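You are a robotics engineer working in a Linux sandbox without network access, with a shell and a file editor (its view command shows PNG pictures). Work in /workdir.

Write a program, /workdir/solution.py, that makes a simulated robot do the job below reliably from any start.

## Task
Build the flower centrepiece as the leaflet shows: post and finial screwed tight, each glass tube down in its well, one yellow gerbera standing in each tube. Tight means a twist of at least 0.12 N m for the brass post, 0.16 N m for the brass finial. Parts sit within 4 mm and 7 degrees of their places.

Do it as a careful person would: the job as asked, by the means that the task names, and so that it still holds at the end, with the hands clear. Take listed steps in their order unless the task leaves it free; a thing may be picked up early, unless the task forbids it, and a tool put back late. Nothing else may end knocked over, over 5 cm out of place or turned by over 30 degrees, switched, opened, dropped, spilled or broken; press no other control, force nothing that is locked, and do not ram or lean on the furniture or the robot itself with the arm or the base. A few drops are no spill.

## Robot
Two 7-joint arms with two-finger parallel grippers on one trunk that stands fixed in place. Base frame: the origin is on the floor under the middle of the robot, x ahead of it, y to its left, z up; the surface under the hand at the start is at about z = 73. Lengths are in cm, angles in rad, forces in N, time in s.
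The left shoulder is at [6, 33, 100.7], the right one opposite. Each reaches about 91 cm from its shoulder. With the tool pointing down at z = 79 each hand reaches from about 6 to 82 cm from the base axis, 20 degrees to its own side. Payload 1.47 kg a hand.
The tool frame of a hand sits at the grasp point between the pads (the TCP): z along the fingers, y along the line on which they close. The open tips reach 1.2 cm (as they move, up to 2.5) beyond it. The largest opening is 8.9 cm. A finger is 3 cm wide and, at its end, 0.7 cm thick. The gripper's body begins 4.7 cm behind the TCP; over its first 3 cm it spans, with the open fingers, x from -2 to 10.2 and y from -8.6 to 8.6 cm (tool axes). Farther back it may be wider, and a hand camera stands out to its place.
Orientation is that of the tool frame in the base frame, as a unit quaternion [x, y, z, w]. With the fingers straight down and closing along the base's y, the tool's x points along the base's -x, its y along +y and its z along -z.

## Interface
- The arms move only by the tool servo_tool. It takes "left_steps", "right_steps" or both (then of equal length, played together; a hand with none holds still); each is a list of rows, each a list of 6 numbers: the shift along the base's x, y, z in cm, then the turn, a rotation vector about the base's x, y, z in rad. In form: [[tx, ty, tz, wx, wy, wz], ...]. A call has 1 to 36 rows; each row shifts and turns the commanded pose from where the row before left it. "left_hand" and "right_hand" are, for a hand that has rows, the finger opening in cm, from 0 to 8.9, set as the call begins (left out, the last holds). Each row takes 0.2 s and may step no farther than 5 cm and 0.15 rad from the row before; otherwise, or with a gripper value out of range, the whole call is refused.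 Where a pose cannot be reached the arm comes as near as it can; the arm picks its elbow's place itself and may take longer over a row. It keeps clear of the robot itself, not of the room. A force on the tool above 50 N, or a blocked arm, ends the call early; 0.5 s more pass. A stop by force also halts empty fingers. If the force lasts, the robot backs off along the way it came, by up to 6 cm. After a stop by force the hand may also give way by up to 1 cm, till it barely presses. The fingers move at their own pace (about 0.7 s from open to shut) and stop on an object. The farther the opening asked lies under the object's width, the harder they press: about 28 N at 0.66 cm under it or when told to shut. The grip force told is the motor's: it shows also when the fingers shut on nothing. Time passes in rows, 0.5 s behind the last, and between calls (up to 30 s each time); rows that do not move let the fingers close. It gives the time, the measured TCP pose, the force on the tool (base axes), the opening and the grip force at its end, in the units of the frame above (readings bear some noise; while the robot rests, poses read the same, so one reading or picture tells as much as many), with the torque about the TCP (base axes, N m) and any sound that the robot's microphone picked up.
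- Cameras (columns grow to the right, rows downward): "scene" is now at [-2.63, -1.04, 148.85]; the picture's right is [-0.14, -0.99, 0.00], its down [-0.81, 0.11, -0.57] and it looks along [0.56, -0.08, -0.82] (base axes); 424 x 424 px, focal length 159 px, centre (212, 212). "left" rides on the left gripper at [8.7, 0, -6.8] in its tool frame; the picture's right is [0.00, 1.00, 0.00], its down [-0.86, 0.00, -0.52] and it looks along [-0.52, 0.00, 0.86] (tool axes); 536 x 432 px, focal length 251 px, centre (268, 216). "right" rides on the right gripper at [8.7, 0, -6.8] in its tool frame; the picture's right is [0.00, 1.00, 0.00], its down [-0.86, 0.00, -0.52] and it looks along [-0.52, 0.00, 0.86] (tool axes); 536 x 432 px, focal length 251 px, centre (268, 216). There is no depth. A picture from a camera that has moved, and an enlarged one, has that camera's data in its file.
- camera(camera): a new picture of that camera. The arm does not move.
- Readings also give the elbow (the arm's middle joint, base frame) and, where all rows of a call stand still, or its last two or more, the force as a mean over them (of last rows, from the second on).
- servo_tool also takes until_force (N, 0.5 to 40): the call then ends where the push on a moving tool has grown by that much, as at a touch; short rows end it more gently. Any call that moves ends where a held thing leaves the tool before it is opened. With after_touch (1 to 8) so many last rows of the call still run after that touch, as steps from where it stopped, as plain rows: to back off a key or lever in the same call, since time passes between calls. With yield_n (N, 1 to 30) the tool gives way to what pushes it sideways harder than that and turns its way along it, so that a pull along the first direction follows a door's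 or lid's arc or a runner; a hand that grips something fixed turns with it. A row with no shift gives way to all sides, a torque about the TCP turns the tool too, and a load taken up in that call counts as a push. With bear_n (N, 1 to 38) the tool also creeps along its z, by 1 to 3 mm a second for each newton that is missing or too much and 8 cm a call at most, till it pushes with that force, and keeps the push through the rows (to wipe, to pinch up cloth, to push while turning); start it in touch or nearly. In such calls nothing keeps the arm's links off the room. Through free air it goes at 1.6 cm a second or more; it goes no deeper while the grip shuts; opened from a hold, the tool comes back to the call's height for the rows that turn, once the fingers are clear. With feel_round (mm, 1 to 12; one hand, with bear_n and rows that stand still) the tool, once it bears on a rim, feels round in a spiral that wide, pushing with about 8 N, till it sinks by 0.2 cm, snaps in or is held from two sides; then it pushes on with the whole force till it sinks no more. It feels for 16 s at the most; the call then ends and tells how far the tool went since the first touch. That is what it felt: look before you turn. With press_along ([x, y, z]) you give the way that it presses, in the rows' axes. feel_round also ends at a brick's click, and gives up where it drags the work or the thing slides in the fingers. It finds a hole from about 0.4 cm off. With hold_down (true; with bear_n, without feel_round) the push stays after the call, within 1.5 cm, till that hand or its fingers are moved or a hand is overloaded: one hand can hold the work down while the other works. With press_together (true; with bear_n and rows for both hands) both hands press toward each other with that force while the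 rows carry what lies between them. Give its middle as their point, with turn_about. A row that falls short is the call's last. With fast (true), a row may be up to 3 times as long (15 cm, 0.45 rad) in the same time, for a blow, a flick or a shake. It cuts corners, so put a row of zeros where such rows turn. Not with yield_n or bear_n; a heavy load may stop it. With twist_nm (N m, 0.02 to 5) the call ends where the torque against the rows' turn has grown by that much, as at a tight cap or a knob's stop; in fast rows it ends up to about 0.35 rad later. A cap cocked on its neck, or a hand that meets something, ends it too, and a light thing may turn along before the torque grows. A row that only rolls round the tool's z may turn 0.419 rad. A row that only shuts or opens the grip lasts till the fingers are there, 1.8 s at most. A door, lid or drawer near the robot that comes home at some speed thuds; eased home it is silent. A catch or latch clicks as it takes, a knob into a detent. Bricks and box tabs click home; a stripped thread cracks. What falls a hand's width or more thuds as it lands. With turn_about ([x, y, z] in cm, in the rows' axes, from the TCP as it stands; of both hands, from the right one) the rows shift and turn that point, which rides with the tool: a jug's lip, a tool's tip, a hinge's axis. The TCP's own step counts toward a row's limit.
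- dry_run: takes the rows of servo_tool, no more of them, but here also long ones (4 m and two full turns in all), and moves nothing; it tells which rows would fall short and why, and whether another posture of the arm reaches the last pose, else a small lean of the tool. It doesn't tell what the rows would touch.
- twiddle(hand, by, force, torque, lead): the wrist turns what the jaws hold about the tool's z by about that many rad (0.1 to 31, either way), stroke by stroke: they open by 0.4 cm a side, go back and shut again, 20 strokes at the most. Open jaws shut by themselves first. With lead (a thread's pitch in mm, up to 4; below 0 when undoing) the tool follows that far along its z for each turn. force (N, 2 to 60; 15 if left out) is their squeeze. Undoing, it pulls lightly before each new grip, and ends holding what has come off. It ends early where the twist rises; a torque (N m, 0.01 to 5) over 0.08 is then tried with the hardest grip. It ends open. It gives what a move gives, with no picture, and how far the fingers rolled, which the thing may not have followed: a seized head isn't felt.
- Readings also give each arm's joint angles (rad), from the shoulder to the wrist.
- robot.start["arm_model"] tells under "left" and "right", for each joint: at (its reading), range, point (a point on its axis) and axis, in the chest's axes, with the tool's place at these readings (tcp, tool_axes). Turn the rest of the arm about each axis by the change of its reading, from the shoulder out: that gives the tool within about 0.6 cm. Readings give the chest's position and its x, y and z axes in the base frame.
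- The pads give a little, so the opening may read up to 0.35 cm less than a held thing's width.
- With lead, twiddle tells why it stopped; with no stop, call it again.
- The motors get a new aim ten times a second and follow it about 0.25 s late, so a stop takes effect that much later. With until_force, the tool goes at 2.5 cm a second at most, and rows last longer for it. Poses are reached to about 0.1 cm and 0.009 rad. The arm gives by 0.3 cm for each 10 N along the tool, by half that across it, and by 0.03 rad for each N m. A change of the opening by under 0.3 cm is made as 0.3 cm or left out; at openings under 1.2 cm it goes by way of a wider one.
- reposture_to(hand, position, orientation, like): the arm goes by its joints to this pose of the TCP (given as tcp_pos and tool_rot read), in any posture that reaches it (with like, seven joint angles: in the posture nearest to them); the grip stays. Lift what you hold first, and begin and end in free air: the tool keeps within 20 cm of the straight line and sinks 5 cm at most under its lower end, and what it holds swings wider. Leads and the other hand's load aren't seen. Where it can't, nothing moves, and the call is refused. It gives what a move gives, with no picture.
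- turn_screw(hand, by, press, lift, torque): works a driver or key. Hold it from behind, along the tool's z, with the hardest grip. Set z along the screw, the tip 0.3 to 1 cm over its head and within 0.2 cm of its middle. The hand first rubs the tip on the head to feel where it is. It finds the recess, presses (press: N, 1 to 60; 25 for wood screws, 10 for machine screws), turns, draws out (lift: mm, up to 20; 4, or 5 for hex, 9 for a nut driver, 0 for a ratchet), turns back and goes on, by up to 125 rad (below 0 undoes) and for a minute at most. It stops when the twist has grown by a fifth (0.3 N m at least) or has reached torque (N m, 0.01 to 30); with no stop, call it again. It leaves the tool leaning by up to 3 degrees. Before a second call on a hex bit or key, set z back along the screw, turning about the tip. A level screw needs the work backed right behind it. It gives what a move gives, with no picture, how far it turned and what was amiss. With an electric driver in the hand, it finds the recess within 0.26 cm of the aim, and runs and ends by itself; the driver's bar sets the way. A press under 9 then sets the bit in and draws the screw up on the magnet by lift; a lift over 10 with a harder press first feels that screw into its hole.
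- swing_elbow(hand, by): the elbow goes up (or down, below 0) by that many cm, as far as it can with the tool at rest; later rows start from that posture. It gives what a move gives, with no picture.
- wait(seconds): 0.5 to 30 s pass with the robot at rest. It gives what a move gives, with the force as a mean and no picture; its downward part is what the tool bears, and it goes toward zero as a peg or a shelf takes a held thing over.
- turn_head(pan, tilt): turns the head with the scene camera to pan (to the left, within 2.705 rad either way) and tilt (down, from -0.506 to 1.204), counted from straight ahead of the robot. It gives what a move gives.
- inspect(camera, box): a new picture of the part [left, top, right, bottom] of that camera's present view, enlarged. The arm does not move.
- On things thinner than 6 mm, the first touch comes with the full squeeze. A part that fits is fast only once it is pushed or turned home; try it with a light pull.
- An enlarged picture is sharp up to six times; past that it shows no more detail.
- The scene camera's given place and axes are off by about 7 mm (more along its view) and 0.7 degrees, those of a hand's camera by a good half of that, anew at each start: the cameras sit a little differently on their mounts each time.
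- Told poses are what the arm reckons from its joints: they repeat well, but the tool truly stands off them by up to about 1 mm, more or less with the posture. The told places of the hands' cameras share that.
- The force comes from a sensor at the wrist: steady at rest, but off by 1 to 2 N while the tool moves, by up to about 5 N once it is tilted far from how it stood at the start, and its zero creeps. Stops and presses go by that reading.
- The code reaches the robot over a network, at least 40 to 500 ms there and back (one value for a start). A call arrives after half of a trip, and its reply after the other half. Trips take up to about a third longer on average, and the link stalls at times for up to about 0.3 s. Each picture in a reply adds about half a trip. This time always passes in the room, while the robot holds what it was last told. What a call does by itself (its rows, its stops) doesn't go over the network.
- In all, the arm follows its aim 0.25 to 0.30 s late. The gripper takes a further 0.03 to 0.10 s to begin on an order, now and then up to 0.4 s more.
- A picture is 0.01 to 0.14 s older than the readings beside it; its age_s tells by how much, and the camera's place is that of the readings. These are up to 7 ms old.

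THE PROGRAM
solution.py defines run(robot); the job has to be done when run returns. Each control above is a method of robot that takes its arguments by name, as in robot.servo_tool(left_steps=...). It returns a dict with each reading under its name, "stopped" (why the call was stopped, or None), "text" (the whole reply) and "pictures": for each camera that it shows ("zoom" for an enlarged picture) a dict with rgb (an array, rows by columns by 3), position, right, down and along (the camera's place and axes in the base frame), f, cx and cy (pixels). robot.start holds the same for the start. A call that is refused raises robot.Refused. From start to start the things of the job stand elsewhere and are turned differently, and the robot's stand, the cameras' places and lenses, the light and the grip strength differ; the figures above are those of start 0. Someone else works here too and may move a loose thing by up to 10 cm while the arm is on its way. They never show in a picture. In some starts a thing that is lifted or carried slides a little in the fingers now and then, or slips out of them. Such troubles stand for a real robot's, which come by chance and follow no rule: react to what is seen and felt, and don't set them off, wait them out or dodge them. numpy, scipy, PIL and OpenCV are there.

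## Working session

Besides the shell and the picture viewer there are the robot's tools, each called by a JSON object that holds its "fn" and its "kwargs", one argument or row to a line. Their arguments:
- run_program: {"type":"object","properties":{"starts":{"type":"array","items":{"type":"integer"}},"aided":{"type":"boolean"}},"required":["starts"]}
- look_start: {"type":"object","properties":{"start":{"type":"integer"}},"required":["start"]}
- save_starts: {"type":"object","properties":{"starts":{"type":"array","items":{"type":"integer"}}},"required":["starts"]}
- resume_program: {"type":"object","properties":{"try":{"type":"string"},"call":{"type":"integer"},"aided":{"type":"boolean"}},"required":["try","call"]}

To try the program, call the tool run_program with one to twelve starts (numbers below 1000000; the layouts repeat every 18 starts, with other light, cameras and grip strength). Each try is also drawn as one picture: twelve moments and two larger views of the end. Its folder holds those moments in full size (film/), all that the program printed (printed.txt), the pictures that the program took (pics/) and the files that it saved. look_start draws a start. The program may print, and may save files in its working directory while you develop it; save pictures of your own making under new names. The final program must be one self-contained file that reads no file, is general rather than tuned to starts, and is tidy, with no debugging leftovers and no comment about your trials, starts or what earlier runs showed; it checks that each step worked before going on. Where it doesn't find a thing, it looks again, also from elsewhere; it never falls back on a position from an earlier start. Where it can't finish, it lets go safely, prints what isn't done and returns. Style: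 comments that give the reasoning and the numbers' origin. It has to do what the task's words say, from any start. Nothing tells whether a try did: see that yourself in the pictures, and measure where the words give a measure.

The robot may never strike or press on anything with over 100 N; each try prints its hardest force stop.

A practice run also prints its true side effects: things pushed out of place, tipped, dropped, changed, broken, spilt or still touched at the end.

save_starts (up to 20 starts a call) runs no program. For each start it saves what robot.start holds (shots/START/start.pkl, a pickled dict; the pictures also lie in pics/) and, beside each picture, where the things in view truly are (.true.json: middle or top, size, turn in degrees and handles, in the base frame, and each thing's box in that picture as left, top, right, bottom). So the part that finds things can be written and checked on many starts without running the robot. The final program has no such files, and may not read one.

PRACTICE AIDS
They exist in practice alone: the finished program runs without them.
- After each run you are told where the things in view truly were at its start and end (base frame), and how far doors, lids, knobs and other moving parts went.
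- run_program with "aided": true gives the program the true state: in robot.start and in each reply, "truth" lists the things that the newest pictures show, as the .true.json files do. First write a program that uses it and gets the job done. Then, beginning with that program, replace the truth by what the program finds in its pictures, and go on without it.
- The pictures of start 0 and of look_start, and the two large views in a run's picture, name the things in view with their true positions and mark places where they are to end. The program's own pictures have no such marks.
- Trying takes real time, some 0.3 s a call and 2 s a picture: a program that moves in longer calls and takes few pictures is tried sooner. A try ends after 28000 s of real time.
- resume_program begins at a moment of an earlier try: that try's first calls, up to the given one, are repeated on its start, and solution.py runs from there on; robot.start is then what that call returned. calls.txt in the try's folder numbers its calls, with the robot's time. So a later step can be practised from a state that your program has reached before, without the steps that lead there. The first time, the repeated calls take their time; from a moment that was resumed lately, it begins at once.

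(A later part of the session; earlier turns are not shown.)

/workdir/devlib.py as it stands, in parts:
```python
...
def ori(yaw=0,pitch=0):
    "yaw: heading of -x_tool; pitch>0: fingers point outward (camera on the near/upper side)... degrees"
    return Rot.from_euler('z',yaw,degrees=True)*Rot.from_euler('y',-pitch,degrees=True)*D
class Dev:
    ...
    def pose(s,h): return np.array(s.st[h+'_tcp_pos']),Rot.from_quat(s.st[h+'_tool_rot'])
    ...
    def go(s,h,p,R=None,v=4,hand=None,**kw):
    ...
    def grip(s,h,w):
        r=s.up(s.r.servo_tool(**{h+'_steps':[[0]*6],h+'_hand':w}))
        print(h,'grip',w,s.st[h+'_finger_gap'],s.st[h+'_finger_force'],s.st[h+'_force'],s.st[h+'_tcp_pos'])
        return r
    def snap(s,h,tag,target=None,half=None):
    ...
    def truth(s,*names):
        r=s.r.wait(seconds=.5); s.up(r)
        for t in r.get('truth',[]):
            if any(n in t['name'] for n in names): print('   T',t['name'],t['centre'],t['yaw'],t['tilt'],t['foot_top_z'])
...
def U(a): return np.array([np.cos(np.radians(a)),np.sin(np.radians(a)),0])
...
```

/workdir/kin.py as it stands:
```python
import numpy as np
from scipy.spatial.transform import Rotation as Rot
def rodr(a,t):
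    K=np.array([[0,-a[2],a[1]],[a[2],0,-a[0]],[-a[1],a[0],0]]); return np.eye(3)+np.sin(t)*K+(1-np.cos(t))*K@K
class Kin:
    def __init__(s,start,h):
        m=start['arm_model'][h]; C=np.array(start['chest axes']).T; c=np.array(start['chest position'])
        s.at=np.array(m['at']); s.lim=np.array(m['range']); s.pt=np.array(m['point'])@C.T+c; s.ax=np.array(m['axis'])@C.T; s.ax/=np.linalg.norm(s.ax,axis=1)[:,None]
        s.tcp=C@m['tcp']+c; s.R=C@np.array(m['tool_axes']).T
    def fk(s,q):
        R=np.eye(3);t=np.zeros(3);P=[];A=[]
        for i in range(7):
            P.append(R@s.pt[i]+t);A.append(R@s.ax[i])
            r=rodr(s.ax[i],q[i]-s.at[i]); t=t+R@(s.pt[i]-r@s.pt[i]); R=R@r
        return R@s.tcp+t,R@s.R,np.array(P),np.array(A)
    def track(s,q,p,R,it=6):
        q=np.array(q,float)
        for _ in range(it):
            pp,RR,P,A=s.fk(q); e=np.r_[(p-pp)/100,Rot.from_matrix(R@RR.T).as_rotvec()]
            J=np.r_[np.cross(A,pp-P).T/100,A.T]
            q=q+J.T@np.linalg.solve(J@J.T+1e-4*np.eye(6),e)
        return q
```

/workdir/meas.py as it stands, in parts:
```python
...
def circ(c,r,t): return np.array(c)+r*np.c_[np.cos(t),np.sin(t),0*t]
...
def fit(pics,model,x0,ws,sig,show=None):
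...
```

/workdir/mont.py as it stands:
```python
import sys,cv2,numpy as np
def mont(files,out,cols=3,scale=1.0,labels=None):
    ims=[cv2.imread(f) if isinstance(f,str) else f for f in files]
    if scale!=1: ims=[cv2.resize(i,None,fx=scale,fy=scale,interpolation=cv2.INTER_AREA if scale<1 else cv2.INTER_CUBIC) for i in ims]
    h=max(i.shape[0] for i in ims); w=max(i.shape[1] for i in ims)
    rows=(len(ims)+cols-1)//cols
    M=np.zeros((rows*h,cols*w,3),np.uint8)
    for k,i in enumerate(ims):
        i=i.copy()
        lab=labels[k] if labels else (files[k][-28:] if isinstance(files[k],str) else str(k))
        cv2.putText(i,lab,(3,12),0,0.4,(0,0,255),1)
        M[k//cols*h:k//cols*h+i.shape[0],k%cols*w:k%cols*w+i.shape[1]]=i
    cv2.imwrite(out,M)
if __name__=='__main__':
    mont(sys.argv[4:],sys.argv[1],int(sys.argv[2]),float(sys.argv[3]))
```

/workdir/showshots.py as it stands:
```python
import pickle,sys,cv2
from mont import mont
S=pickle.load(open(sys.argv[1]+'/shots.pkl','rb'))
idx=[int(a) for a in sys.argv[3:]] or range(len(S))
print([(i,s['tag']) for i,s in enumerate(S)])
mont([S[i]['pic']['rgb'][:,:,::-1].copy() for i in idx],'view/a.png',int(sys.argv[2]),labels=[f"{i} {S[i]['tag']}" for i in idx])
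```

View /workdir/view/a.png

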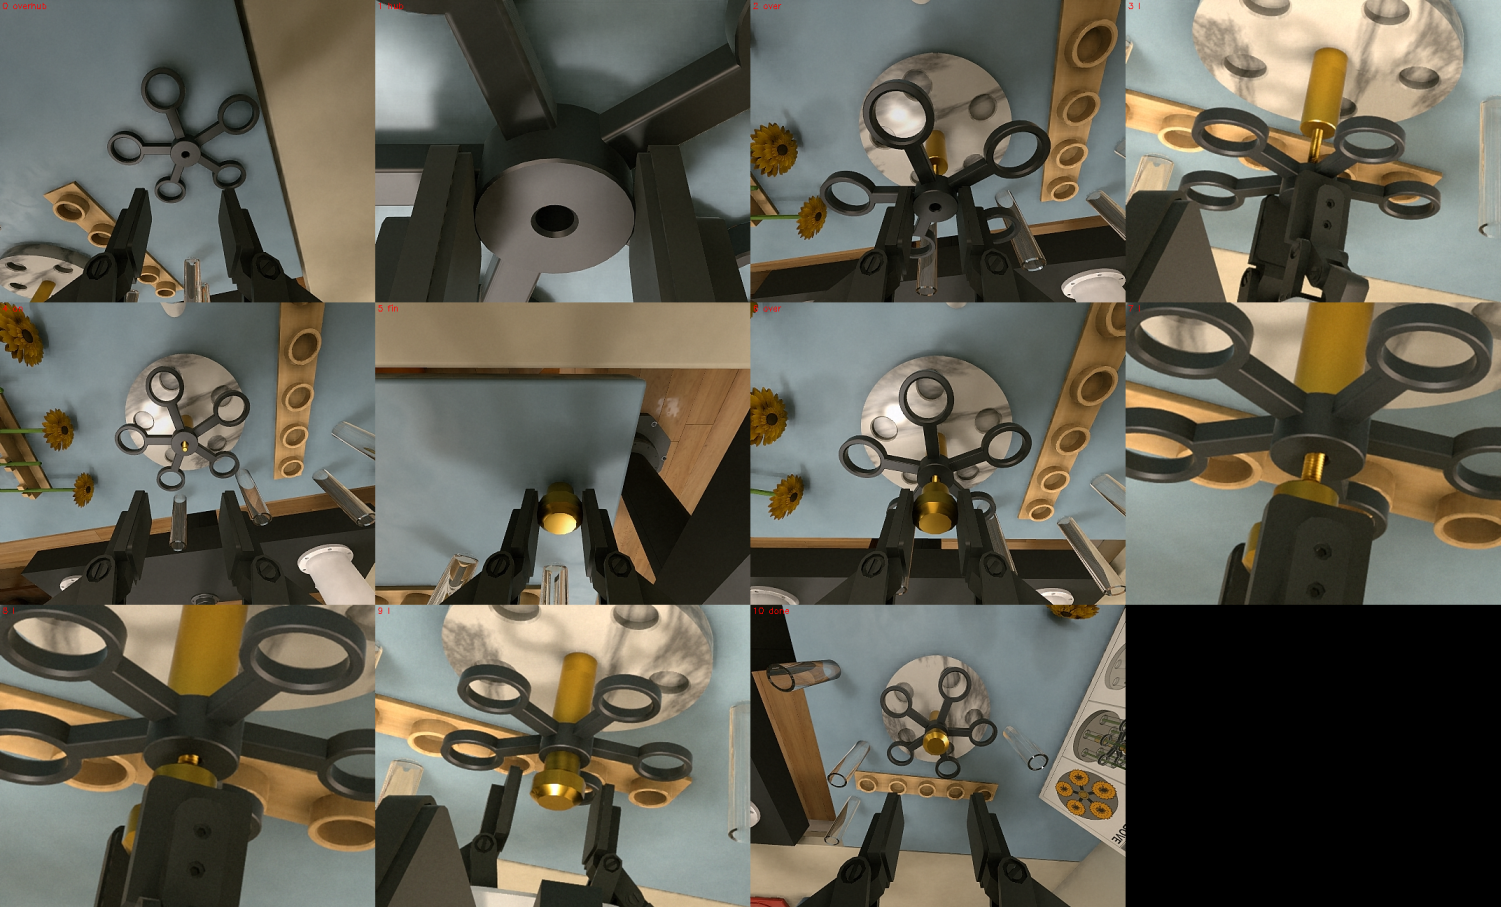

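```bash
cd /workdir; cat runs/007_start0/calls.txt | tail -2; cat > solution.py <<'E'
import sys; sys.path.insert(0,'/workdir')
from devlib import *
np.set_printoptions(precision=2,suppress=True,linewidth=200)
def run(robot):
    d=Dev(robot); h='right'
    F=np.array([49.1,-7.03,74.8]); FA=5.3
    d.go('left',[35,35,105],ori(0)); d.go('left',[40,35,105],ori(90)); d.go('left',[45,30,105],ori(180))
    for k,T in enumerate([[42.0, -30.4],[36.4, -14.8],[33.1, -2.3],[33.2, -28.6],[62.5, -8.7]]):
        T=np.array(T+[83.]); R=ori(180 if k<4 else 90)
        d.go(h,T+[0,0,14],R,hand=4.5); d.go(h,T+[0,0,.5]); d.grip(h,2.3 if k else 0); d.go(h,T+[0,0,14])
        W=F+6*U(FA+72*k); W[2]=0
        if k==0: d.snap(h,'tube')
        R=ori(FA+72*k+(180 if k in(0,1,4) else 0))
        d.go(h,W+[0,0,97],R); d.go(h,W+[0,0,92.3],R)
        if k==0: d.snap(h,'over')
        d.go(h,W+[0,0,84.],R,v=.5,until_force=3); d.truth('glass')
        d.grip(h,4.0); d.go(h,W+[0,0,97])
    d.snap(h,'tubes'); d.truth('glass','holder')
    d.go(h,[40,-45,100],ori(180)); d.go(h,[45,-32,97],ori(270,-20))
    h='left'
    for C,a,k,beta,s in[([49.4,24.5,75.9],78,4,30,12.2),([60.1,22.3,75.9],78,3,30,12.2),([42.8,19.8,75.9],-102,2,10,9.5)]:
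        E=np.array(C)-8.2*U(a); G=E+s*U(a); R=ori(a+180,beta); zt=R.apply(Z); tcp=G-1.5*zt
        d.go(h,tcp+[0,0,18],ori(180),hand=3.0);d.go(h,tcp+[0,0,12],R); d.go(h,tcp-5*zt); d.snap(h,'pre'); d.go(h,tcp,v=1.5); d.grip(h,0); d.snap(h,'held')
        loc=R.inv().apply(E-tcp)
        d.go(h,tcp+[0,0,10]); d.truth('gerb');d.go(h,tcp+[0,0,22]); 
        R=ori(110,beta-90); W=F+6*U(FA+72*k); W[2]=0
        d.go(h,[45,15,102],R); d.go(h,W+[0,0,86]-R.apply(loc),R); d.snap(h,'over'); d.snap('right','r',W+[0,0,88],12); d.truth('gerb')
        d.go(h,W+[0,0,74.2+12.2-s]-R.apply(loc),R,v=.5,until_force=2); d.snap('right','r',W+[0,0,85],10); d.truth('gerb')
        d.grip(h,3.0); p=d.pose(h)[0]; d.go(h,p+6*U(110)); d.go(h,p+15*U(110)+8*Z); d.snap('right','r',W+[0,0,85],10); d.truth('gerb')
E
```

```text
96 426.1 s servo_tool
97 426.4 s camera
```

{"fn": "resume_program", "kwargs": {
  "try": "runs/007_start0",
  "call": 97,
  "aided": true
}}

```text
start 0: the program crashed; ended at 639 s after 119 calls; force stops 1, the hardest at 50 N; side effects: none; picture: runs/008_start0/film.png
truly, at the start (base frame, cm): marble foot middle [49.5, -6.4, 74.5], turned 6.0 degrees; five-ring tube holder middle [61.9, -39.1, 73.8], turned -151.0 degrees; glass flower tube middle [42.0, -30.4, 78.0], turned -15.0 degrees; glass flower tube middle [36.4, -14.8, 78.0], turned -39.0 degrees; glass flower tube middle [33.1, -2.3, 78.0], turned 4.0 degrees; glass flower tube middle [33.2, -28.6, 78.0], turned -178.0 degrees; glass flower tube middle [62.5, -8.7, 78.0], turned 22.0 degrees; yellow silk gerbera middle [42.8, 19.8, 75.9], turned -86.0 degrees; yellow silk gerbera middle [49.4, 24.5, 75.9], turned 94.0 degrees; yellow silk gerbera middle [53.6, 17.5, 75.9],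 turned -86.0 degrees; yellow silk gerbera middle [60.1, 22.3, 75.9], turned 94.0 degrees; yellow silk gerbera middle [64.3, 15.3, 75.9], turned -86.0 degrees; brass post middle [41.1, -38.1, 74.1], turned -136.0 degrees; brass finial middle [32.7, -39.3, 74.4], turned 166.0 degrees; wooden flower rest middle [54.2, 20.5, 74.6], turned -102.0 degrees; wooden tube stand middle [49.0, -22.8, 73.8], turned -90.0 degrees
truly, at the end (base frame, cm): marble foot middle [49.1, -7.0, 74.5], turned 5.0 degrees; five-ring tube holder middle [48.7, -7.4, 81.1], turned -139.0 degrees; glass flower tube middle [55.0, -6.5, 79.0], turned -10.0 degrees; glass flower tube middle [50.4, -1.2, 79.0], turned 39.0 degrees; glass flower tube middle [43.9, -4.0, 79.0], turned -27.0 degrees; glass flower tube middle [44.5, -11.0, 79.0], turned -137.0 degrees; glass flower tube middle [51.5, -12.6, 79.0], turned 45.0 degrees; yellow silk gerbera middle [46.3, 18.8, 75.9], turned -95.0 degrees; yellow silk gerbera middle [73.4, -62.2, 81.2], turned 121.0 degrees; brass post middle [49.1, -7.0, 78.9], turned -89.0 degrees; brass finial middle [49.1, -7.0, 83.3], turned -134.0 degrees; wooden tube stand middle [49.0, -22.8, 73.8], turned -90.0 degrees; wooden flower rest middle [57.9, 19.1, 74.6], turned -100.0 degrees; centrepiece leaflet middle [82.2, -1.1, 86.3], turned -87.0 degrees
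erbera [67.8, 14.7, 75.9] -119.0 90 [73.0, 78.7]
left go [42.48 18.27 95.38] err [-0.06  0.01  0.03] q [-1.019, -0.773, 1.161, 2.279, 0.726, 1.312, -0.213] F [0.0, -0.8, 0.3] gap 3.0 0.0 t 619.8 
left go [42.48 18.27 89.38] err [-0.08  0.09  0.02] q [-0.843, -0.414, 1.262, 2.391, 0.271, 0.932, -1.562] F [-0.2, -1.0, -0.1] gap 3.0 0.0 t 623.5 
left go [42.3  17.42 82.3 ] err [ 0.06 -0.04  0.02] q [-1.182, -0.335, 1.674, 2.463, 0.25, 0.709, -1.484] F [0.1, -0.5, -0.2] gap 3.0 0.2 t 624.9 
left go [42.48 18.27 77.38] err [-0.02  0.05  0.02] q [-1.496, -0.415, 2.007, 2.48, 0.384, 0.571, -1.578] F [0.3, -0.6, 0.7] gap 3.0 0.1 t 626.9 
left grip 0 0.0 23.2 [-0.1, -0.7, 0.3] [42.5, 18.23, 77.38]
left go [42.48 18.27 87.38] err [ 0.05 -0.05  0.01] q [-0.867, -0.353, 1.307, 2.428, 0.222, 0.853, -1.511] F [-0.7, -0.7, -0.3] gap 0.0 22.5 t 629.9 
   T yellow silk gerbera [46.3, 18.8, 75.9] -95.0 90 [73.0, 78.7]
   T yellow silk gerbera [73.4, -62.2, 81.2] 121.0 180 [73.0, 89.4]
   T yellow silk gerbera [57.0, 16.8, 75.9] -95.0 90 [73.0, 78.7]
   T yellow silk gerbera [63.4, 21.2, 75.9] 104.0 90 [73.0, 78.7]
   T yellow silk gerbera [67.8, 14.7, 75.9] -119.0 90 [73.0, 78.7]
left go [42.48 18.27 99.38] err [-0.   -0.09  0.05] q [-0.695, -0.508, 1.005, 2.213, 0.26, 1.232, -1.62] F [-0.3, -0.3, -0.1] gap 0.0 22.8 t 632.7 
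left go [ 45  15 102] err [ 0.01  0.03 -0.07] q [-0.396, -0.319, 0.293, 2.66, 1.672, 1.351, -2.335] F [-0.2, 1.0, -0.5] gap 0.0 22.9 t 636.2 
left go [43.44 -2.58 95.76] err [-0.02  0.09  0.  ] q [-0.169, -0.045, 0.688, 2.564, 2.257, 0.983, -2.653] F [-0.1, 0.9, -0.1] gap 0.0 23.4 t 638.0 
Traceback (most recent call last):
  File "solution.py", line 27, in run
    d.go(h,[45,15,102],R); d.go(h,W+[0,0,86]-R.apply(loc),R); d.snap(h,'over'); d.snap('right','r',W+[0,0,88],12); d.truth('gerb')
                                                                                ~~~~~~^^^^^^^^^^^^^^^^^^^^^^^^^^^
  File "/workdir/devlib.py", line 44, in snap
    r=s.r.inspect(camera=h,box=box); pic=r['pictures']['zoom']
Refused: -29 is not a number from 0 to 432
```

```bash
cd /workdir; grep -v "^left_\|^time\|T glass" runs/008_start0/printed.txt | sed 's/stopped in row \([0-9]*\) [^}]*/STOP\1/' | cut -c1-200 > /tmp/p.txt; grep -n "grip\| 84\. *\]" /tmp/p.txt | head -16; sed -n 47,85p /tmp/p.txt | grep -v "T yellow.*75.9\]";  python3 showshots.py runs/008_start0 4 0 1 2 3 4 5 6 7 8 9 10 11; python3 -c "
import cv2;i=cv2.imread('view/a.png');cv2.imwrite('view/a.png',cv2.resize(i,None,fx=.7,fy=.7,interpolation=cv2.INTER_AREA))"
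```

```text
6:right grip 0 2.53 27.9 [0.2, -0.1, 0.0] [42.05, -30.34, 83.42]
10:right go [55.07 -6.48 84.  ] err [ 0.    0.   -0.43] q [0.117, 0.464, 0.426, 1.838, -0.237, 0.888, 0.557] F [0.6, -0.2, 0.2] gap 2.53 28.3 t 452.4 STOP17
11:right grip 4.0 3.95 0.0 [0.1, -0.1, -0.1] [55.06, -6.47, 84.42]
15:right grip 2.3 2.56 18.9 [0.1, -0.2, 0.1] [36.37, -14.68, 83.56]
19:right go [50.42 -1.18 84.  ] err [-0.02  0.07 -0.57] q [0.208, 0.433, 0.456, 1.885, -0.239, 0.88, -0.567] F [0.2, 0.2, 0.8] gap 2.56 18.8 t 471.9 STOP17
20:right grip 4.0 4.01 0.1 [0.2, -0.1, -0.2] [50.39, -1.28, 84.55]
24:right grip 2.3 2.6 16.6 [0.2, 0.0, -0.2] [33.06, -2.24, 83.57]
28:right go [43.94 -3.97 84.  ] err [-0.02 -0.03 -0.53] q [0.183, 0.216, 0.482, 2.182, -0.147, 0.768, 1.3] F [0.5, -0.4, 0.5] gap 2.6 16.7 t 492.4 STOP17
29:right grip 4.0 4.05 0.1 [0.3, -0.1, 0.0] [43.96, -3.93, 84.53]
33:right grip 2.3 2.6 16.5 [0.2, -0.2, 0.0] [33.22, -28.6, 83.46]
37:right go [ 44.59 -10.99  84.  ] err [ 0.   -0.04 -0.45] q [0.314, 0.101, 0.206, 2.309, -0.028, 0.733, -0.182] F [0.8, -0.2, 0.2] gap 2.6 17.0 t 512.1 STOP17
38:right grip 4.0 4.05 0.0 [0.2, 0.0, -0.1] [44.62, -10.85, 84.46]
42:right grip 2.3 2.56 16.7 [0.1, -0.1, 0.1] [62.51, -8.71, 83.46]
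46:right go [ 51.47 -12.54  84.  ] err [-0.04 -0.08 -0.46] q [0.393, 0.257, 0.033, 2.094, -0.017, 0.789, 1.597] F [0.3, 0.2, 0.1] gap 2.56 16.7 t 533.6 STOP17
47:right grip 4.0 4.01 0.1 [0.0, 0.0, -0.1] [51.5, -12.58, 84.45]
56:left grip 0 0.61 27.0 [-0.1, 0.0, 0.1] [50.26, 29.19, 77.26]
right grip 4.0 4.01 0.1 [0.0, 0.0, -0.1] [51.5, -12.58, 84.45]
right go [ 51.47 -12.54  97.  ] err [ 0.06 -0.04 -0.03] q [0.389, 0.091, 0.037, 1.925, -0.009, 1.124, 1.59] F [0.3, 0.0, 0.1] gap 4.01 0.1 t 537.7 
   T five-ring tube holder [48.7, -7.4, 81.1] -139.0 0 [80.3, 81.9]
right go [ 40 -45 100] err [0.03 0.   0.  ] q [0.188, -0.442, -0.454, 2.328, -0.201, 1.22, -0.162] F [0.3, 0.1, 0.1] gap 4.01 0.1 t 541.8 
right go [ 45 -32  97] err [-0.16  0.   -0.02] q [0.756, -0.361, -0.833, 2.309, 0.091, 1.094, -1.651] F [0.4, -0.1, 0.0] gap 4.01 0.1 t 545.2 
left go [50.39 29.15 95.2 ] err [ 0.03 -0.03  0.03] q [-1.922, 0.147, 2.047, 2.159, -0.15, 1.052, 0.204] F [0.3, -0.4, -0.1] gap 2.96 0.1 t 547.1 
left go [50.39 29.15 89.2 ] err [ 0.02 -0.05  0.03] q [-2.208, -0.34, 1.977, 2.094, 0.813, 1.309, 0.728] F [-0.7, 0.2, 0.2] gap 2.96 0.1 t 550.3 
left go [50.91 31.59 81.53] err [-0.06  0.08  0.03] q [-2.407, -0.557, 2.129, 2.084, 0.984, 1.283, 0.527] F [0.0, -0.7, 0.5] gap 2.96 0.0 t 551.7 
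left go [50.39 29.15 77.2 ] err [ 0.11 -0.05 -0.06] q [-2.391, -0.628, 2.192, 2.126, 1.094, 1.215, 0.48] F [0.2, 0.3, -0.1] gap 2.96 0.1 t 553.6 
left grip 0 0.61 27.0 [-0.1, 0.0, 0.1] [50.26, 29.19, 77.26]
left go [50.39 29.15 87.2 ] err [-0.01 -0.08 -0.  ] q [-2.248, -0.386, 2.019, 2.108, 0.855, 1.288, 0.682] F [-0.6, -0.5, 0.2] gap 0.61 26.4 t 556.8 
   T yellow silk gerbera [49.4, 24.7, 86.4] -72.0 94 [82.8, 90.0]
left go [50.39 29.15 99.2 ] err [0.03 0.07 0.03] q [-2.03, -0.099, 1.831, 1.97, 0.578, 1.414, 0.977] F [-0.1, -0.4, -0.4] gap 0.61 26.8 t 559.6 
left go [ 45  15 102] err [-0.06  0.   -0.02] q [-1.726, 1.196, 1.881, 2.67, -0.525, 0.41, -0.7] F [0.0, 0.8, -0.1] gap 0.61 26.6 t 564.8 
left go [ 51.03 -11.32  98.95] err [-0.03 -0.09 -0.07] q [-0.518, 0.693, 1.276, 2.21, -0.354, -0.152, -0.471] F [-0.3, 0.7, 0.1] gap 0.61 27.1 t 567.1 
   T yellow silk gerbera [51.4, -12.1, 94.3] -73.0 4 [85.9, 102.7]
left go [ 51.03 -11.32  87.15] err [-0.06  0.02 -9.69] q [-0.468, 0.717, 1.211, 2.217, -0.361, -0.199, -0.489] F [-0.6, 0.7, 0.7] gap 0.61 27.1 t 571.0 STOP6
   T yellow silk gerbera [51.4, -12.1, 92.2] -73.0 4 [83.8, 100.5]
left grip 3.0 3.0 0.0 [-0.3, 0.8, 0.2] [51.11, -11.34, 96.84]
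left go [49.06 -5.7  96.84] err [ 0.02 -0.02  0.  ] q [-0.756, 0.726, 1.374, 2.396, -0.44, -0.199, -0.492] F [-0.1, 0.7, -0.4] gap 3.0 0.0 t 575.2 
left go [ 45.98   2.76 104.84] err [ 0.1  -0.05 -0.01] q [-1.36, 0.881, 1.878, 2.55, -0.513, 0.12, -0.44] F [-0.6, 0.5, -0.1] gap 3.0 0.0 t 576.9 
   T yellow silk gerbera [73.4, -62.2, 81.2] 121.0 180 [73.0, 89.4]
left go [61.09 26.95 95.2 ] err [-0.09 -0.   -0.03] q [-0.707, 0.483, 0.998, 1.682, -0.426, 1.218, 0.389] F [0.1, -0.1, -0.3] gap 3.0 0.0 t 582.0 
[(0, 'tube'), (1, 'over'), (2, 'tubes'), (3, 'pre'), (4, 'held'), (5, 'over'), (6, 'r'), (7, 'r'), (8, 'r'), (9, 'pre'), (10, 'held'), (11, 'over'), (12, 'r'), (13, 'r'), (14, 'r'), (15, 'pre'), (16, 'held'), (17, 'over')]
```

View /workdir/view/a.png

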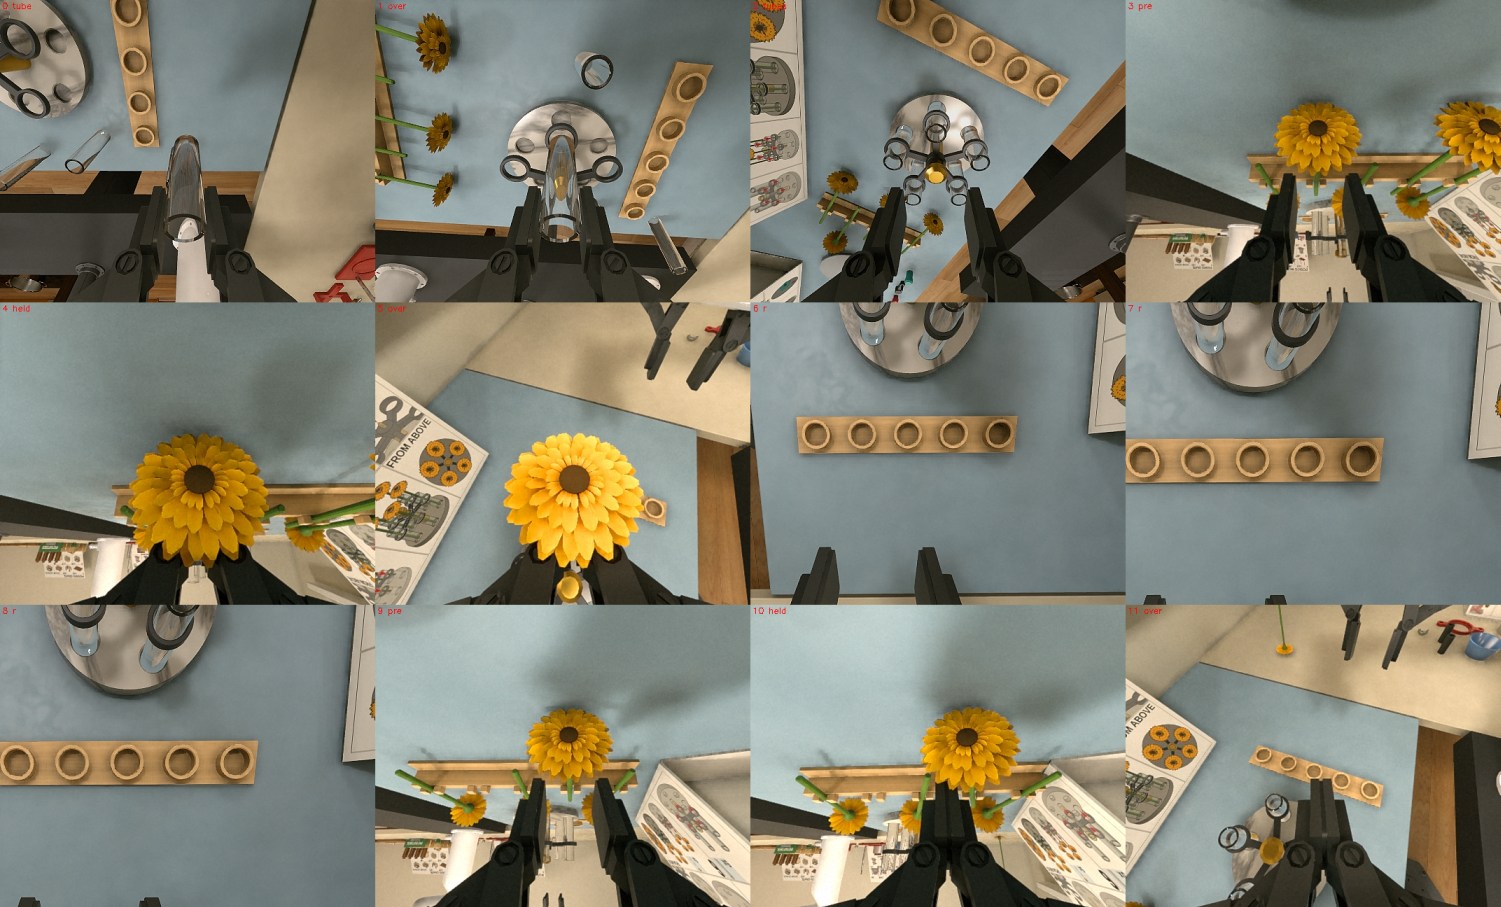

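```bash
cd /workdir; sed -n '58,200p' /tmp/p.txt | sed 's/q \[[^]]*\]//; s/yellow silk gerbera//' | cut -c1-130 | awk '/^   T/{printf "%s", $0; t=1; next} {if(t)print ""; t=0; print}' | cut -c1-330 | head -30; python3 mont.py view/a.png 4 0.75 runs/008_start0/film/{07,08,09,10}*.png
```

```text
   T  [43.0, 19.7, 75.9] -88.0 90 [73.0, 78.7]   T  [49.4, 24.7, 86.4] -72.0 94 [82.8, 90.0]   T  [53.8, 17.5, 75.9] -88.0 90 [73.0, 78.7]   T  [60.4, 22.2, 75.9] 96.0 90 [73.0, 78.7]   T  [64.6, 15.3, 75.9] -88.0 90 [73.0, 78.7]
left go [50.39 29.15 99.2 ] err [0.03 0.07 0.03]  F [-0.1, -0.4, -0.4] gap 0.61 26.8 t 559.6 
left go [ 45  15 102] err [-0.06  0.   -0.02]  F [0.0, 0.8, -0.1] gap 0.61 26.6 t 564.8 
left go [ 51.03 -11.32  98.95] err [-0.03 -0.09 -0.07]  F [-0.3, 0.7, 0.1] gap 0.61 27.1 t 567.1 
   T  [43.0, 19.7, 75.9] -88.0 90 [73.0, 78.7]   T  [51.4, -12.1, 94.3] -73.0 4 [85.9, 102.7]   T  [53.8, 17.5, 75.9] -88.0 90 [73.0, 78.7]   T  [60.4, 22.2, 75.9] 96.0 90 [73.0, 78.7]   T  [64.6, 15.3, 75.9] -88.0 90 [73.0, 78.7]
left go [ 51.03 -11.32  87.15] err [-0.06  0.02 -9.69]  F [-0.6, 0.7, 0.7] gap 0.61 27.1 t 571.0 STOP6
   T  [43.0, 19.7, 75.9] -88.0 90 [73.0, 78.7]   T  [51.4, -12.1, 92.2] -73.0 4 [83.8, 100.5]   T  [53.8, 17.5, 75.9] -88.0 90 [73.0, 78.7]   T  [60.4, 22.2, 75.9] 96.0 90 [73.0, 78.7]   T  [64.6, 15.3, 75.9] -88.0 90 [73.0, 78.7]
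left grip 3.0 3.0 0.0 [-0.3, 0.8, 0.2] [51.11, -11.34, 96.84]
left go [49.06 -5.7  96.84] err [ 0.02 -0.02  0.  ]  F [-0.1, 0.7, -0.4] gap 3.0 0.0 t 575.2 
left go [ 45.98   2.76 104.84] err [ 0.1  -0.05 -0.01]  F [-0.6, 0.5, -0.1] gap 3.0 0.0 t 576.9 
   T  [43.0, 19.7, 75.9] -88.0 90 [73.0, 78.7]   T  [73.4, -62.2, 81.2] 121.0 180 [73.0, 89.4]   T  [53.8, 17.5, 75.9] -88.0 90 [73.0, 78.7]   T  [60.4, 22.2, 75.9] 96.0 90 [73.0, 78.7]   T  [64.6, 15.3, 75.9] -88.0 90 [73.0, 78.7]
left go [61.09 26.95 95.2 ] err [-0.09 -0.   -0.03]  F [0.1, -0.1, -0.3] gap 3.0 0.0 t 582.0 
left go [61.09 26.95 89.2 ] err [ 0.08  0.02 -0.07]  F [-0.3, -0.3, 0.0] gap 3.0 0.1 t 585.2 
left go [61.61 29.39 81.53] err [-0.03 -0.03  0.12]  F [-0.5, -0.4, 0.0] gap 3.0 0.0 t 586.7 
left go [61.09 26.95 77.2 ] err [-0.83 -0.81 -3.22]  F [0.1, 0.1, 0.0] gap 2.72 0.4 t 588.7 STOP4
left grip 0 0.0 22.2 [-0.4, 0.0, -0.1] [61.88, 27.74, 80.5]
left go [61.09 26.95 87.2 ] err [ 0.04 -0.06  0.04]  F [-1.0, -0.4, -0.1] gap 0.0 22.2 t 591.6 
   T  [46.3, 18.8, 75.9] -95.0 90 [73.0, 78.7]   T  [73.4, -62.2, 81.2] 121.0 180 [73.0, 89.4]   T  [57.0, 16.8, 75.9] -95.0 90 [73.0, 78.7]   T  [63.4, 21.2, 75.9] 104.0 90 [73.0, 78.7]   T  [67.8, 14.7, 75.9] -119.0 90 [73.0, 78.7]
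left go [61.09 26.95 99.2 ] err [ 0.03 -0.03  0.01]  F [-0.5, -0.1, -0.4] gap 0.0 22.1 t 594.4 
left go [ 45  15 102] err [ 0.05 -0.06 -0.08]  F [-0.3, 0.7, 0.1] gap 0.0 22.3 t 599.6 
left go [44.15 -9.77 98.95] err [-0.09  0.   -0.01]  F [0.1, 0.5, 0.4] gap 0.0 21.9 t 601.8 
   T  [46.3, 18.8, 75.9] -95.0 90 [73.0, 78.7]   T  [73.4, -62.2, 81.2] 121.0 180 [73.0, 89.4]   T  [57.0, 16.8, 75.9] -95.0 90 [73.0, 78.7]   T  [63.4, 21.2, 75.9] 104.0 90 [73.0, 78.7]   T  [67.8, 14.7, 75.9] -119.0 90 [73.0, 78.7]
left go [44.15 -9.77 87.15] err [-0.1  0.   0. ]  F [-0.1, 0.9, 0.1] gap 0.0 21.9 t 609.3 
   T  [46.3, 18.8, 75.9] -95.0 90 [73.0, 78.7]   T  [73.4, -62.2, 81.2] 121.0 180 [73.0, 89.4]   T  [57.0, 16.8, 75.9] -95.0 90 [73.0, 78.7]   T  [63.4, 21.2, 75.9] 104.0 90 [73.0, 78.7]   T  [67.8, 14.7, 75.9] -119.0 90 [73.0, 78.7]
left grip 3.0 3.0 0.0 [-0.1, 0.8, 0.1] [44.25, -9.77, 87.17]
left go [42.2  -4.13 87.17] err [ 0.05 -0.    0.04]  F [-0.4, 0.0, 0.2] gap 3.0 0.0 t 613.3 
left go [39.12  4.33 95.17] err [-0.    0.02  0.01]  F [0.0, 0.4, 0.0] gap 3.0 0.0 t 614.9 
   T  [46.3, 18.8, 75.9] -95.0 90 [73.0, 78.7]   T  [73.4, -62.2, 81.2] 121.0 180 [73.0, 89.4]   T  [57.0, 16.8, 75.9] -95.0 90 [73.0, 78.7]   T  [63.4, 21.2, 75.9] 104.0 90 [73.0, 78.7]   T  [67.8, 14.7, 75.9] -119.0 90 [73.0, 78.7]
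left go [42.48 18.27 95.38] err [-0.06  0.01  0.03]  F [0.0, -0.8, 0.3] gap 3.0 0.0 t 619.8 
left go [42.48 18.27 89.38] err [-0.08  0.09  0.02]  F [-0.2, -1.0, -0.1] gap 3.0 0.0 t 623.5 
```

```bash
cd /workdir; python3 - <<'E'
import pickle,numpy as np
from scipy.spatial.transform import Rotation as Rot
from kin import Kin
np.set_printoptions(precision=3,suppress=True,linewidth=200)
st0=pickle.load(open('shots/0/start.pkl','rb'))
K={h:Kin(st0,h) for h in('left','right')}
for run in('004','007'):
  for s in pickle.load(open(f'runs/{run}_start0/shots.pkl','rb'))[:19]:
    h=s['hand']; st=s['st']; c=s['pic']
    if h!='right': continue
    R=Rot.from_quat(st[h+'_tool_rot']).as_matrix();p=np.array(st[h+'_tcp_pos'])
    pf,Rf,_,_=K[h].fk(st[h+'_joint angles'])
    print(p,R.T@(c['position']-p),Rf.T@(c['position']-pf),R.T@c['along'],(R.T@c['right'])[0].round(3))
E
python3 mont.py view/a.png 3 1 shots/{2,3,8,11,13,15}/pics/000_left.png
```

```text
[48.95 -6.45 94.69] [ 8.76   0.076 -6.7  ] [ 8.756  0.082 -6.699] [-0.517  0.004  0.856] 0.003
[57.56 -6.27 95.09] [ 8.711 -0.022 -6.679] [ 8.724 -0.004 -6.693] [-0.515  0.001  0.857] 0.001
[49.14 -6.78 94.67] [ 8.72   0.057 -6.706] [ 8.709  0.039 -6.726] [-0.516  0.003  0.857] -0.0
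[49.38 -6.87 94.63] [ 8.684  0.111 -6.678] [ 8.704  0.073 -6.692] [-0.516  0.002  0.857] 0.001
[49.34 -6.95 94.61] [ 8.677  0.093 -6.714] [ 8.67  0.13 -6.66] [-0.517  0.     0.856] 0.001
[ 37.83 -18.16  94.35] [ 8.78   0.131 -6.788] [ 8.817  0.113 -6.775] [-0.517  0.001  0.856] -0.001
[32.93 -6.42 94.32] [ 8.769  0.008 -6.814] [ 8.788  0.038 -6.798] [-0.517  0.002  0.856] 0.001
[32.93 -6.42 94.32] [ 8.769  0.008 -6.814] [ 8.788  0.038 -6.798] [-0.517  0.003  0.856] 0.001
[ 35.97 -14.95  92.03] [ 8.741  0.011 -6.877] [ 8.733  0.024 -6.868] [-0.516  0.     0.857] 0.002
[ 66.44 -37.76  92.56] [ 8.729 -0.039 -6.677] [ 8.697 -0.084 -6.652] [-0.517  0.001  0.856] 0.002
[ 54.64 -39.18  92.39] [ 8.79   0.041 -6.718] [ 8.856  0.031 -6.689] [-0.516  0.001  0.856] 0.002
[ 56.45 -42.14  92.26] [ 8.76  0.07 -6.82] [ 8.743  0.053 -6.804] [-0.515 -0.002  0.857] -0.001
[ 40.95 -39.71  92.71] [ 8.724  0.007 -6.806] [ 8.747 -0.02  -6.815] [-0.516  0.001  0.856] 0.003
[ 55.07 -39.93  90.  ] [ 8.769 -0.082 -6.808] [ 8.734 -0.021 -6.805] [-0.517  0.     0.856] 0.001
[ 47.66 -34.3   89.21] [ 8.671  0.043 -6.598] [ 8.682  0.085 -6.601] [-0.517  0.003  0.856] 0.004
[ 47.66 -34.3   89.21] [ 8.697  0.005 -6.574] [ 8.709  0.047 -6.578] [-0.517  0.004  0.856] 0.005
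[ 33.07 -59.89  82.08] [ 8.73   0.127 -6.731] [ 8.712  0.177 -6.766] [-0.516  0.001  0.857] 0.0
[ 33.07 -59.89  82.08] [ 8.733  0.117 -6.717] [ 8.715  0.167 -6.752] [-0.516  0.001  0.857] 0.0
[ 33.07 -59.89  82.08] [ 8.733  0.117 -6.717] [ 8.715  0.167 -6.752] [-0.516  0.001  0.856] 0.0
[ 62.41 -38.85  83.  ] [ 8.566  0.012 -6.713] [ 8.533  0.002 -6.679] [-0.517  0.     0.856] 0.002
[ 62.41 -38.81  76.51] [ 8.562  0.019 -6.713] [ 8.584  0.007 -6.759] [-0.517 -0.     0.856] -0.0
[49.14 -7.09 86.78] [ 8.538 -0.017 -6.685] [ 8.592 -0.014 -6.763] [-0.519 -0.     0.855] 0.002
[49.01 -7.13 92.77] [ 8.589 -0.003 -6.701] [ 8.657  0.08  -6.701] [-0.518  0.     0.855] 0.001
[ 32.68 -39.35  76.74] [ 8.638  0.078 -6.701] [ 8.608  0.103 -6.691] [-0.518  0.001  0.855] 0.001
[49.13 -7.08 86.92] [ 8.567 -0.014 -6.696] [ 8.591  0.047 -6.695] [-0.518  0.002  0.855] 0.001
[49.14 -7.09 95.98] [ 8.665 -0.139 -6.682] [ 8.595 -0.035 -6.681] [-0.517 -0.     0.856] 0.002
```

View /workdir/view/a.png

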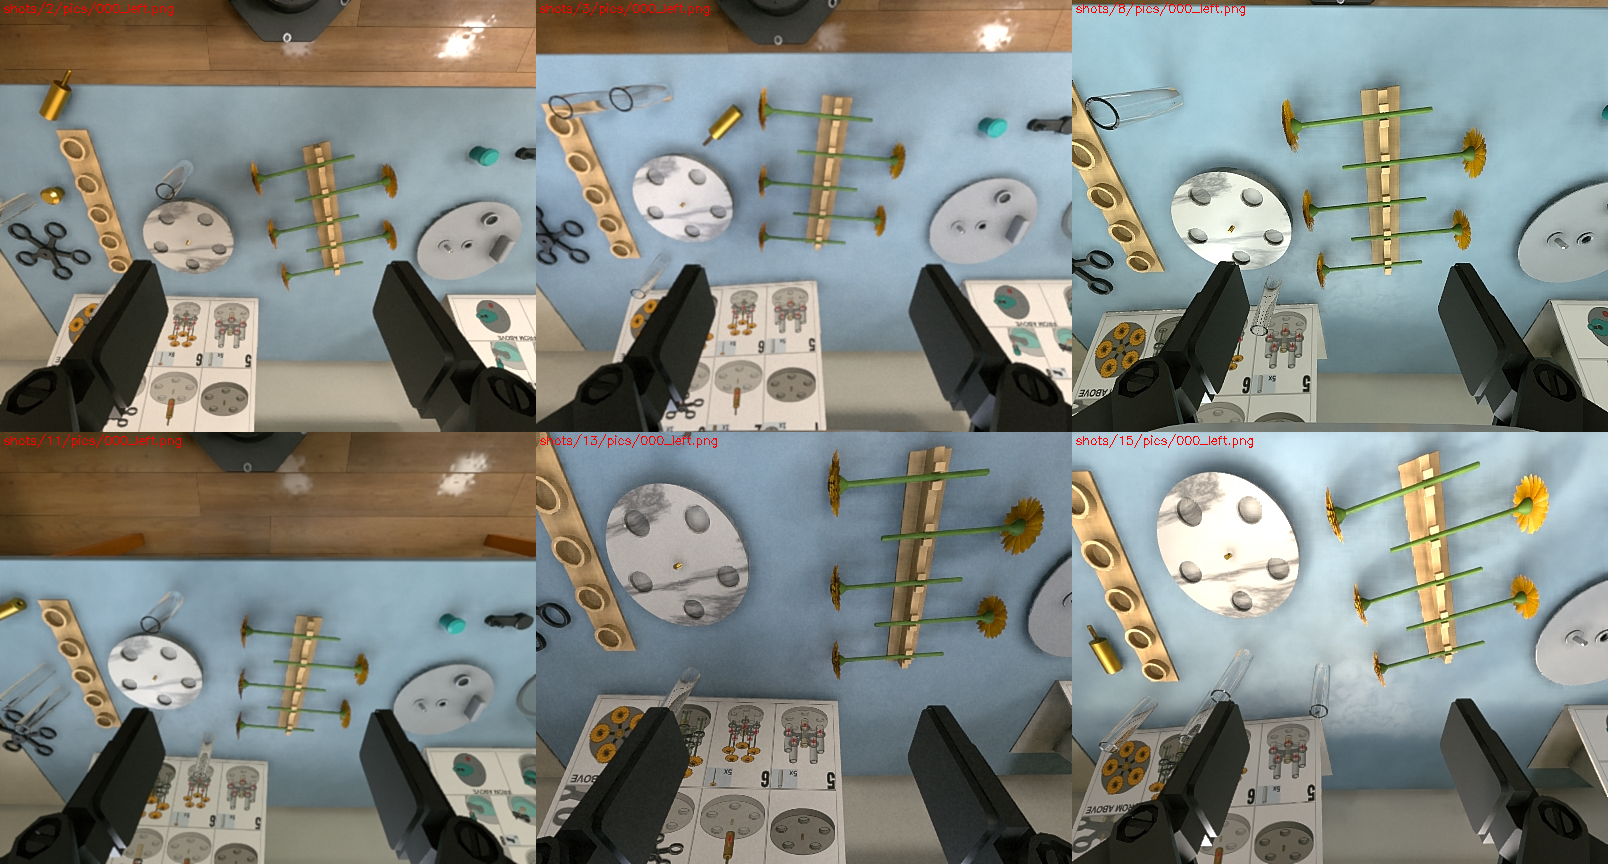

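```bash
cd /workdir; python3 - <<'E'
import pickle,numpy as np
from scipy.spatial.transform import Rotation as Rot
np.set_printoptions(precision=3,suppress=True,linewidth=200)
for h in('right','left'):
  A=[];b=[];L=[]
  for run in('004','006','007','008'):
    for s in pickle.load(open(f'runs/{run}_start0/shots.pkl','rb')):
      if s['hand']!=h: continue
      st=s['st']; c=s['pic']
      R=Rot.from_quat(st[h+'_tool_rot']).as_matrix();p=np.array(st[h+'_tcp_pos'])
      A.append(np.c_[R,np.eye(3)]);b.append(c['position']-p);L.append((run,s['tag'],p))
  x=np.linalg.lstsq(np.vstack(A),np.concatenate(b),rcond=None)[0]; r=(np.concatenate(b)-np.vstack(A)@x).reshape(-1,3)
  print(h,x,r.std(0))
  if h=='right':
    for l,e in list(zip(L,r))[::3]: print(l,e)
E
python3 - <<'E'
import sys; sys.path.insert(0,'/workdir')
from meas import *
S=pickle.load(open('/workdir/runs/004_start0/shots.pkl','rb'))
T=np.linspace(0,2*np.pi,120,endpoint=False);t=T[::3]
x=np.load('/workdir/c0.npy')
def foot(x,pic,_):
    c=x[:6];ctr=x[6:9]+0;a,rp,ri,Ro,dz=x[9:14]
    ctr[:3]+=x[14+3*pic['k']:17+3*pic['k']]
    P=[circ(ctr,Ro,T)];N=[circ(ctr,Ro,T+.01)]
    for k in range(5):
        w=circ(ctr,rp,np.array([a+k*2*np.pi/5]))[0]+[0,0,dz]
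        P.append(circ(w,ri,t));N.append(circ(w,ri,t+.01))
    return c,np.vstack(P),np.vstack(N)
for mode in(0,1):
  pics=[dict(S[i]['pic'],k=i) for i in range(7)]
  if mode:
    for i,p in enumerate(pics):
      st=S[i]['st']; p['position']=np.array(st['right_tcp_pos'])+Rot.from_quat(st['right_tool_rot']).apply([8.66,0,-6.75])
  x0=np.r_[x,8.5,-.1,np.zeros(21)]
  sig=np.r_[[1]*3,[.02]*3,1,1,1,.1,.3,.3,.0001,.1,[.005]*21]
  fit(pics,foot,x0,[4,3,2,1.5],sig)
E
```

```text
right [ 8.655 -0.008 -6.775 -0.103  0.012 -0.081] [0.022 0.027 0.032]
('004', 'foot', array([48.95, -6.45, 94.69])) [-0.002  0.072  0.006]
('004', 'foot', array([49.38, -6.87, 94.63])) [-0.02  -0.007 -0.016]
('004', 'foot', array([32.93, -6.42, 94.32])) [-0.013  0.005  0.048]
('004', 'holder', array([ 66.44, -37.76,  92.56])) [-0.001 -0.043  0.017]
('004', 'holder', array([ 40.95, -39.71,  92.71])) [ 0.029 -0.005  0.061]
('004', 'finial', array([ 47.66, -34.3 ,  89.21])) [-0.011 -0.062 -0.082]
('004', 'tube', array([ 33.07, -59.89,  82.08])) [-0.022 -0.009 -0.015]
('006', 'held2', array([ 48.18, -14.37,  91.82])) [0.035 0.013 0.027]
('006', 'overstud', array([49.37, -6.46, 81.94])) [ 0.002  0.009 -0.03 ]
('007', 'over', array([49.14, -7.09, 86.78])) [-0.009  0.022 -0.009]
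('007', 'over', array([49.13, -7.08, 86.92])) [ 0.015 -0.006  0.002]
('008', 'over', array([55.11, -6.51, 92.42])) [-0.006  0.007 -0.003]
('008', 'r', array([ 45.07, -31.97,  97.  ])) [ 0.012  0.011 -0.032]
('008', 'r', array([ 45.07, -31.97,  97.  ])) [ 0.012  0.011 -0.032]
left [ 8.662  0.012 -6.778  0.016 -0.058  0.028] [0.021 0.025 0.031]
[ 0.142 -0.761  0.542 -0.006 -0.002  0.002 49.437 -6.372 74.664  0.101  5.999  1.371  8.5   -0.15   0.084  0.059  0.056 -0.    -0.029  0.001  0.013 -0.006 -0.    -0.032 -0.033 -0.031 -0.     0.001
 -0.001 -0.     0.046  0.003 -0.     0.001 -0.001] med 0.2370069461706711
[ 0.138 -0.735  0.479 -0.006 -0.002  0.002 49.534 -6.389 74.773  0.101  5.999  1.371  8.5   -0.151  0.079 -0.006  0.066  0.     0.     0.001  0.     0.001  0.001 -0.009 -0.032 -0.     0.001 -0.001
 -0.002  0.037  0.001  0.001 -0.001  0.001 -0.061] med 0.23860271963224136
```

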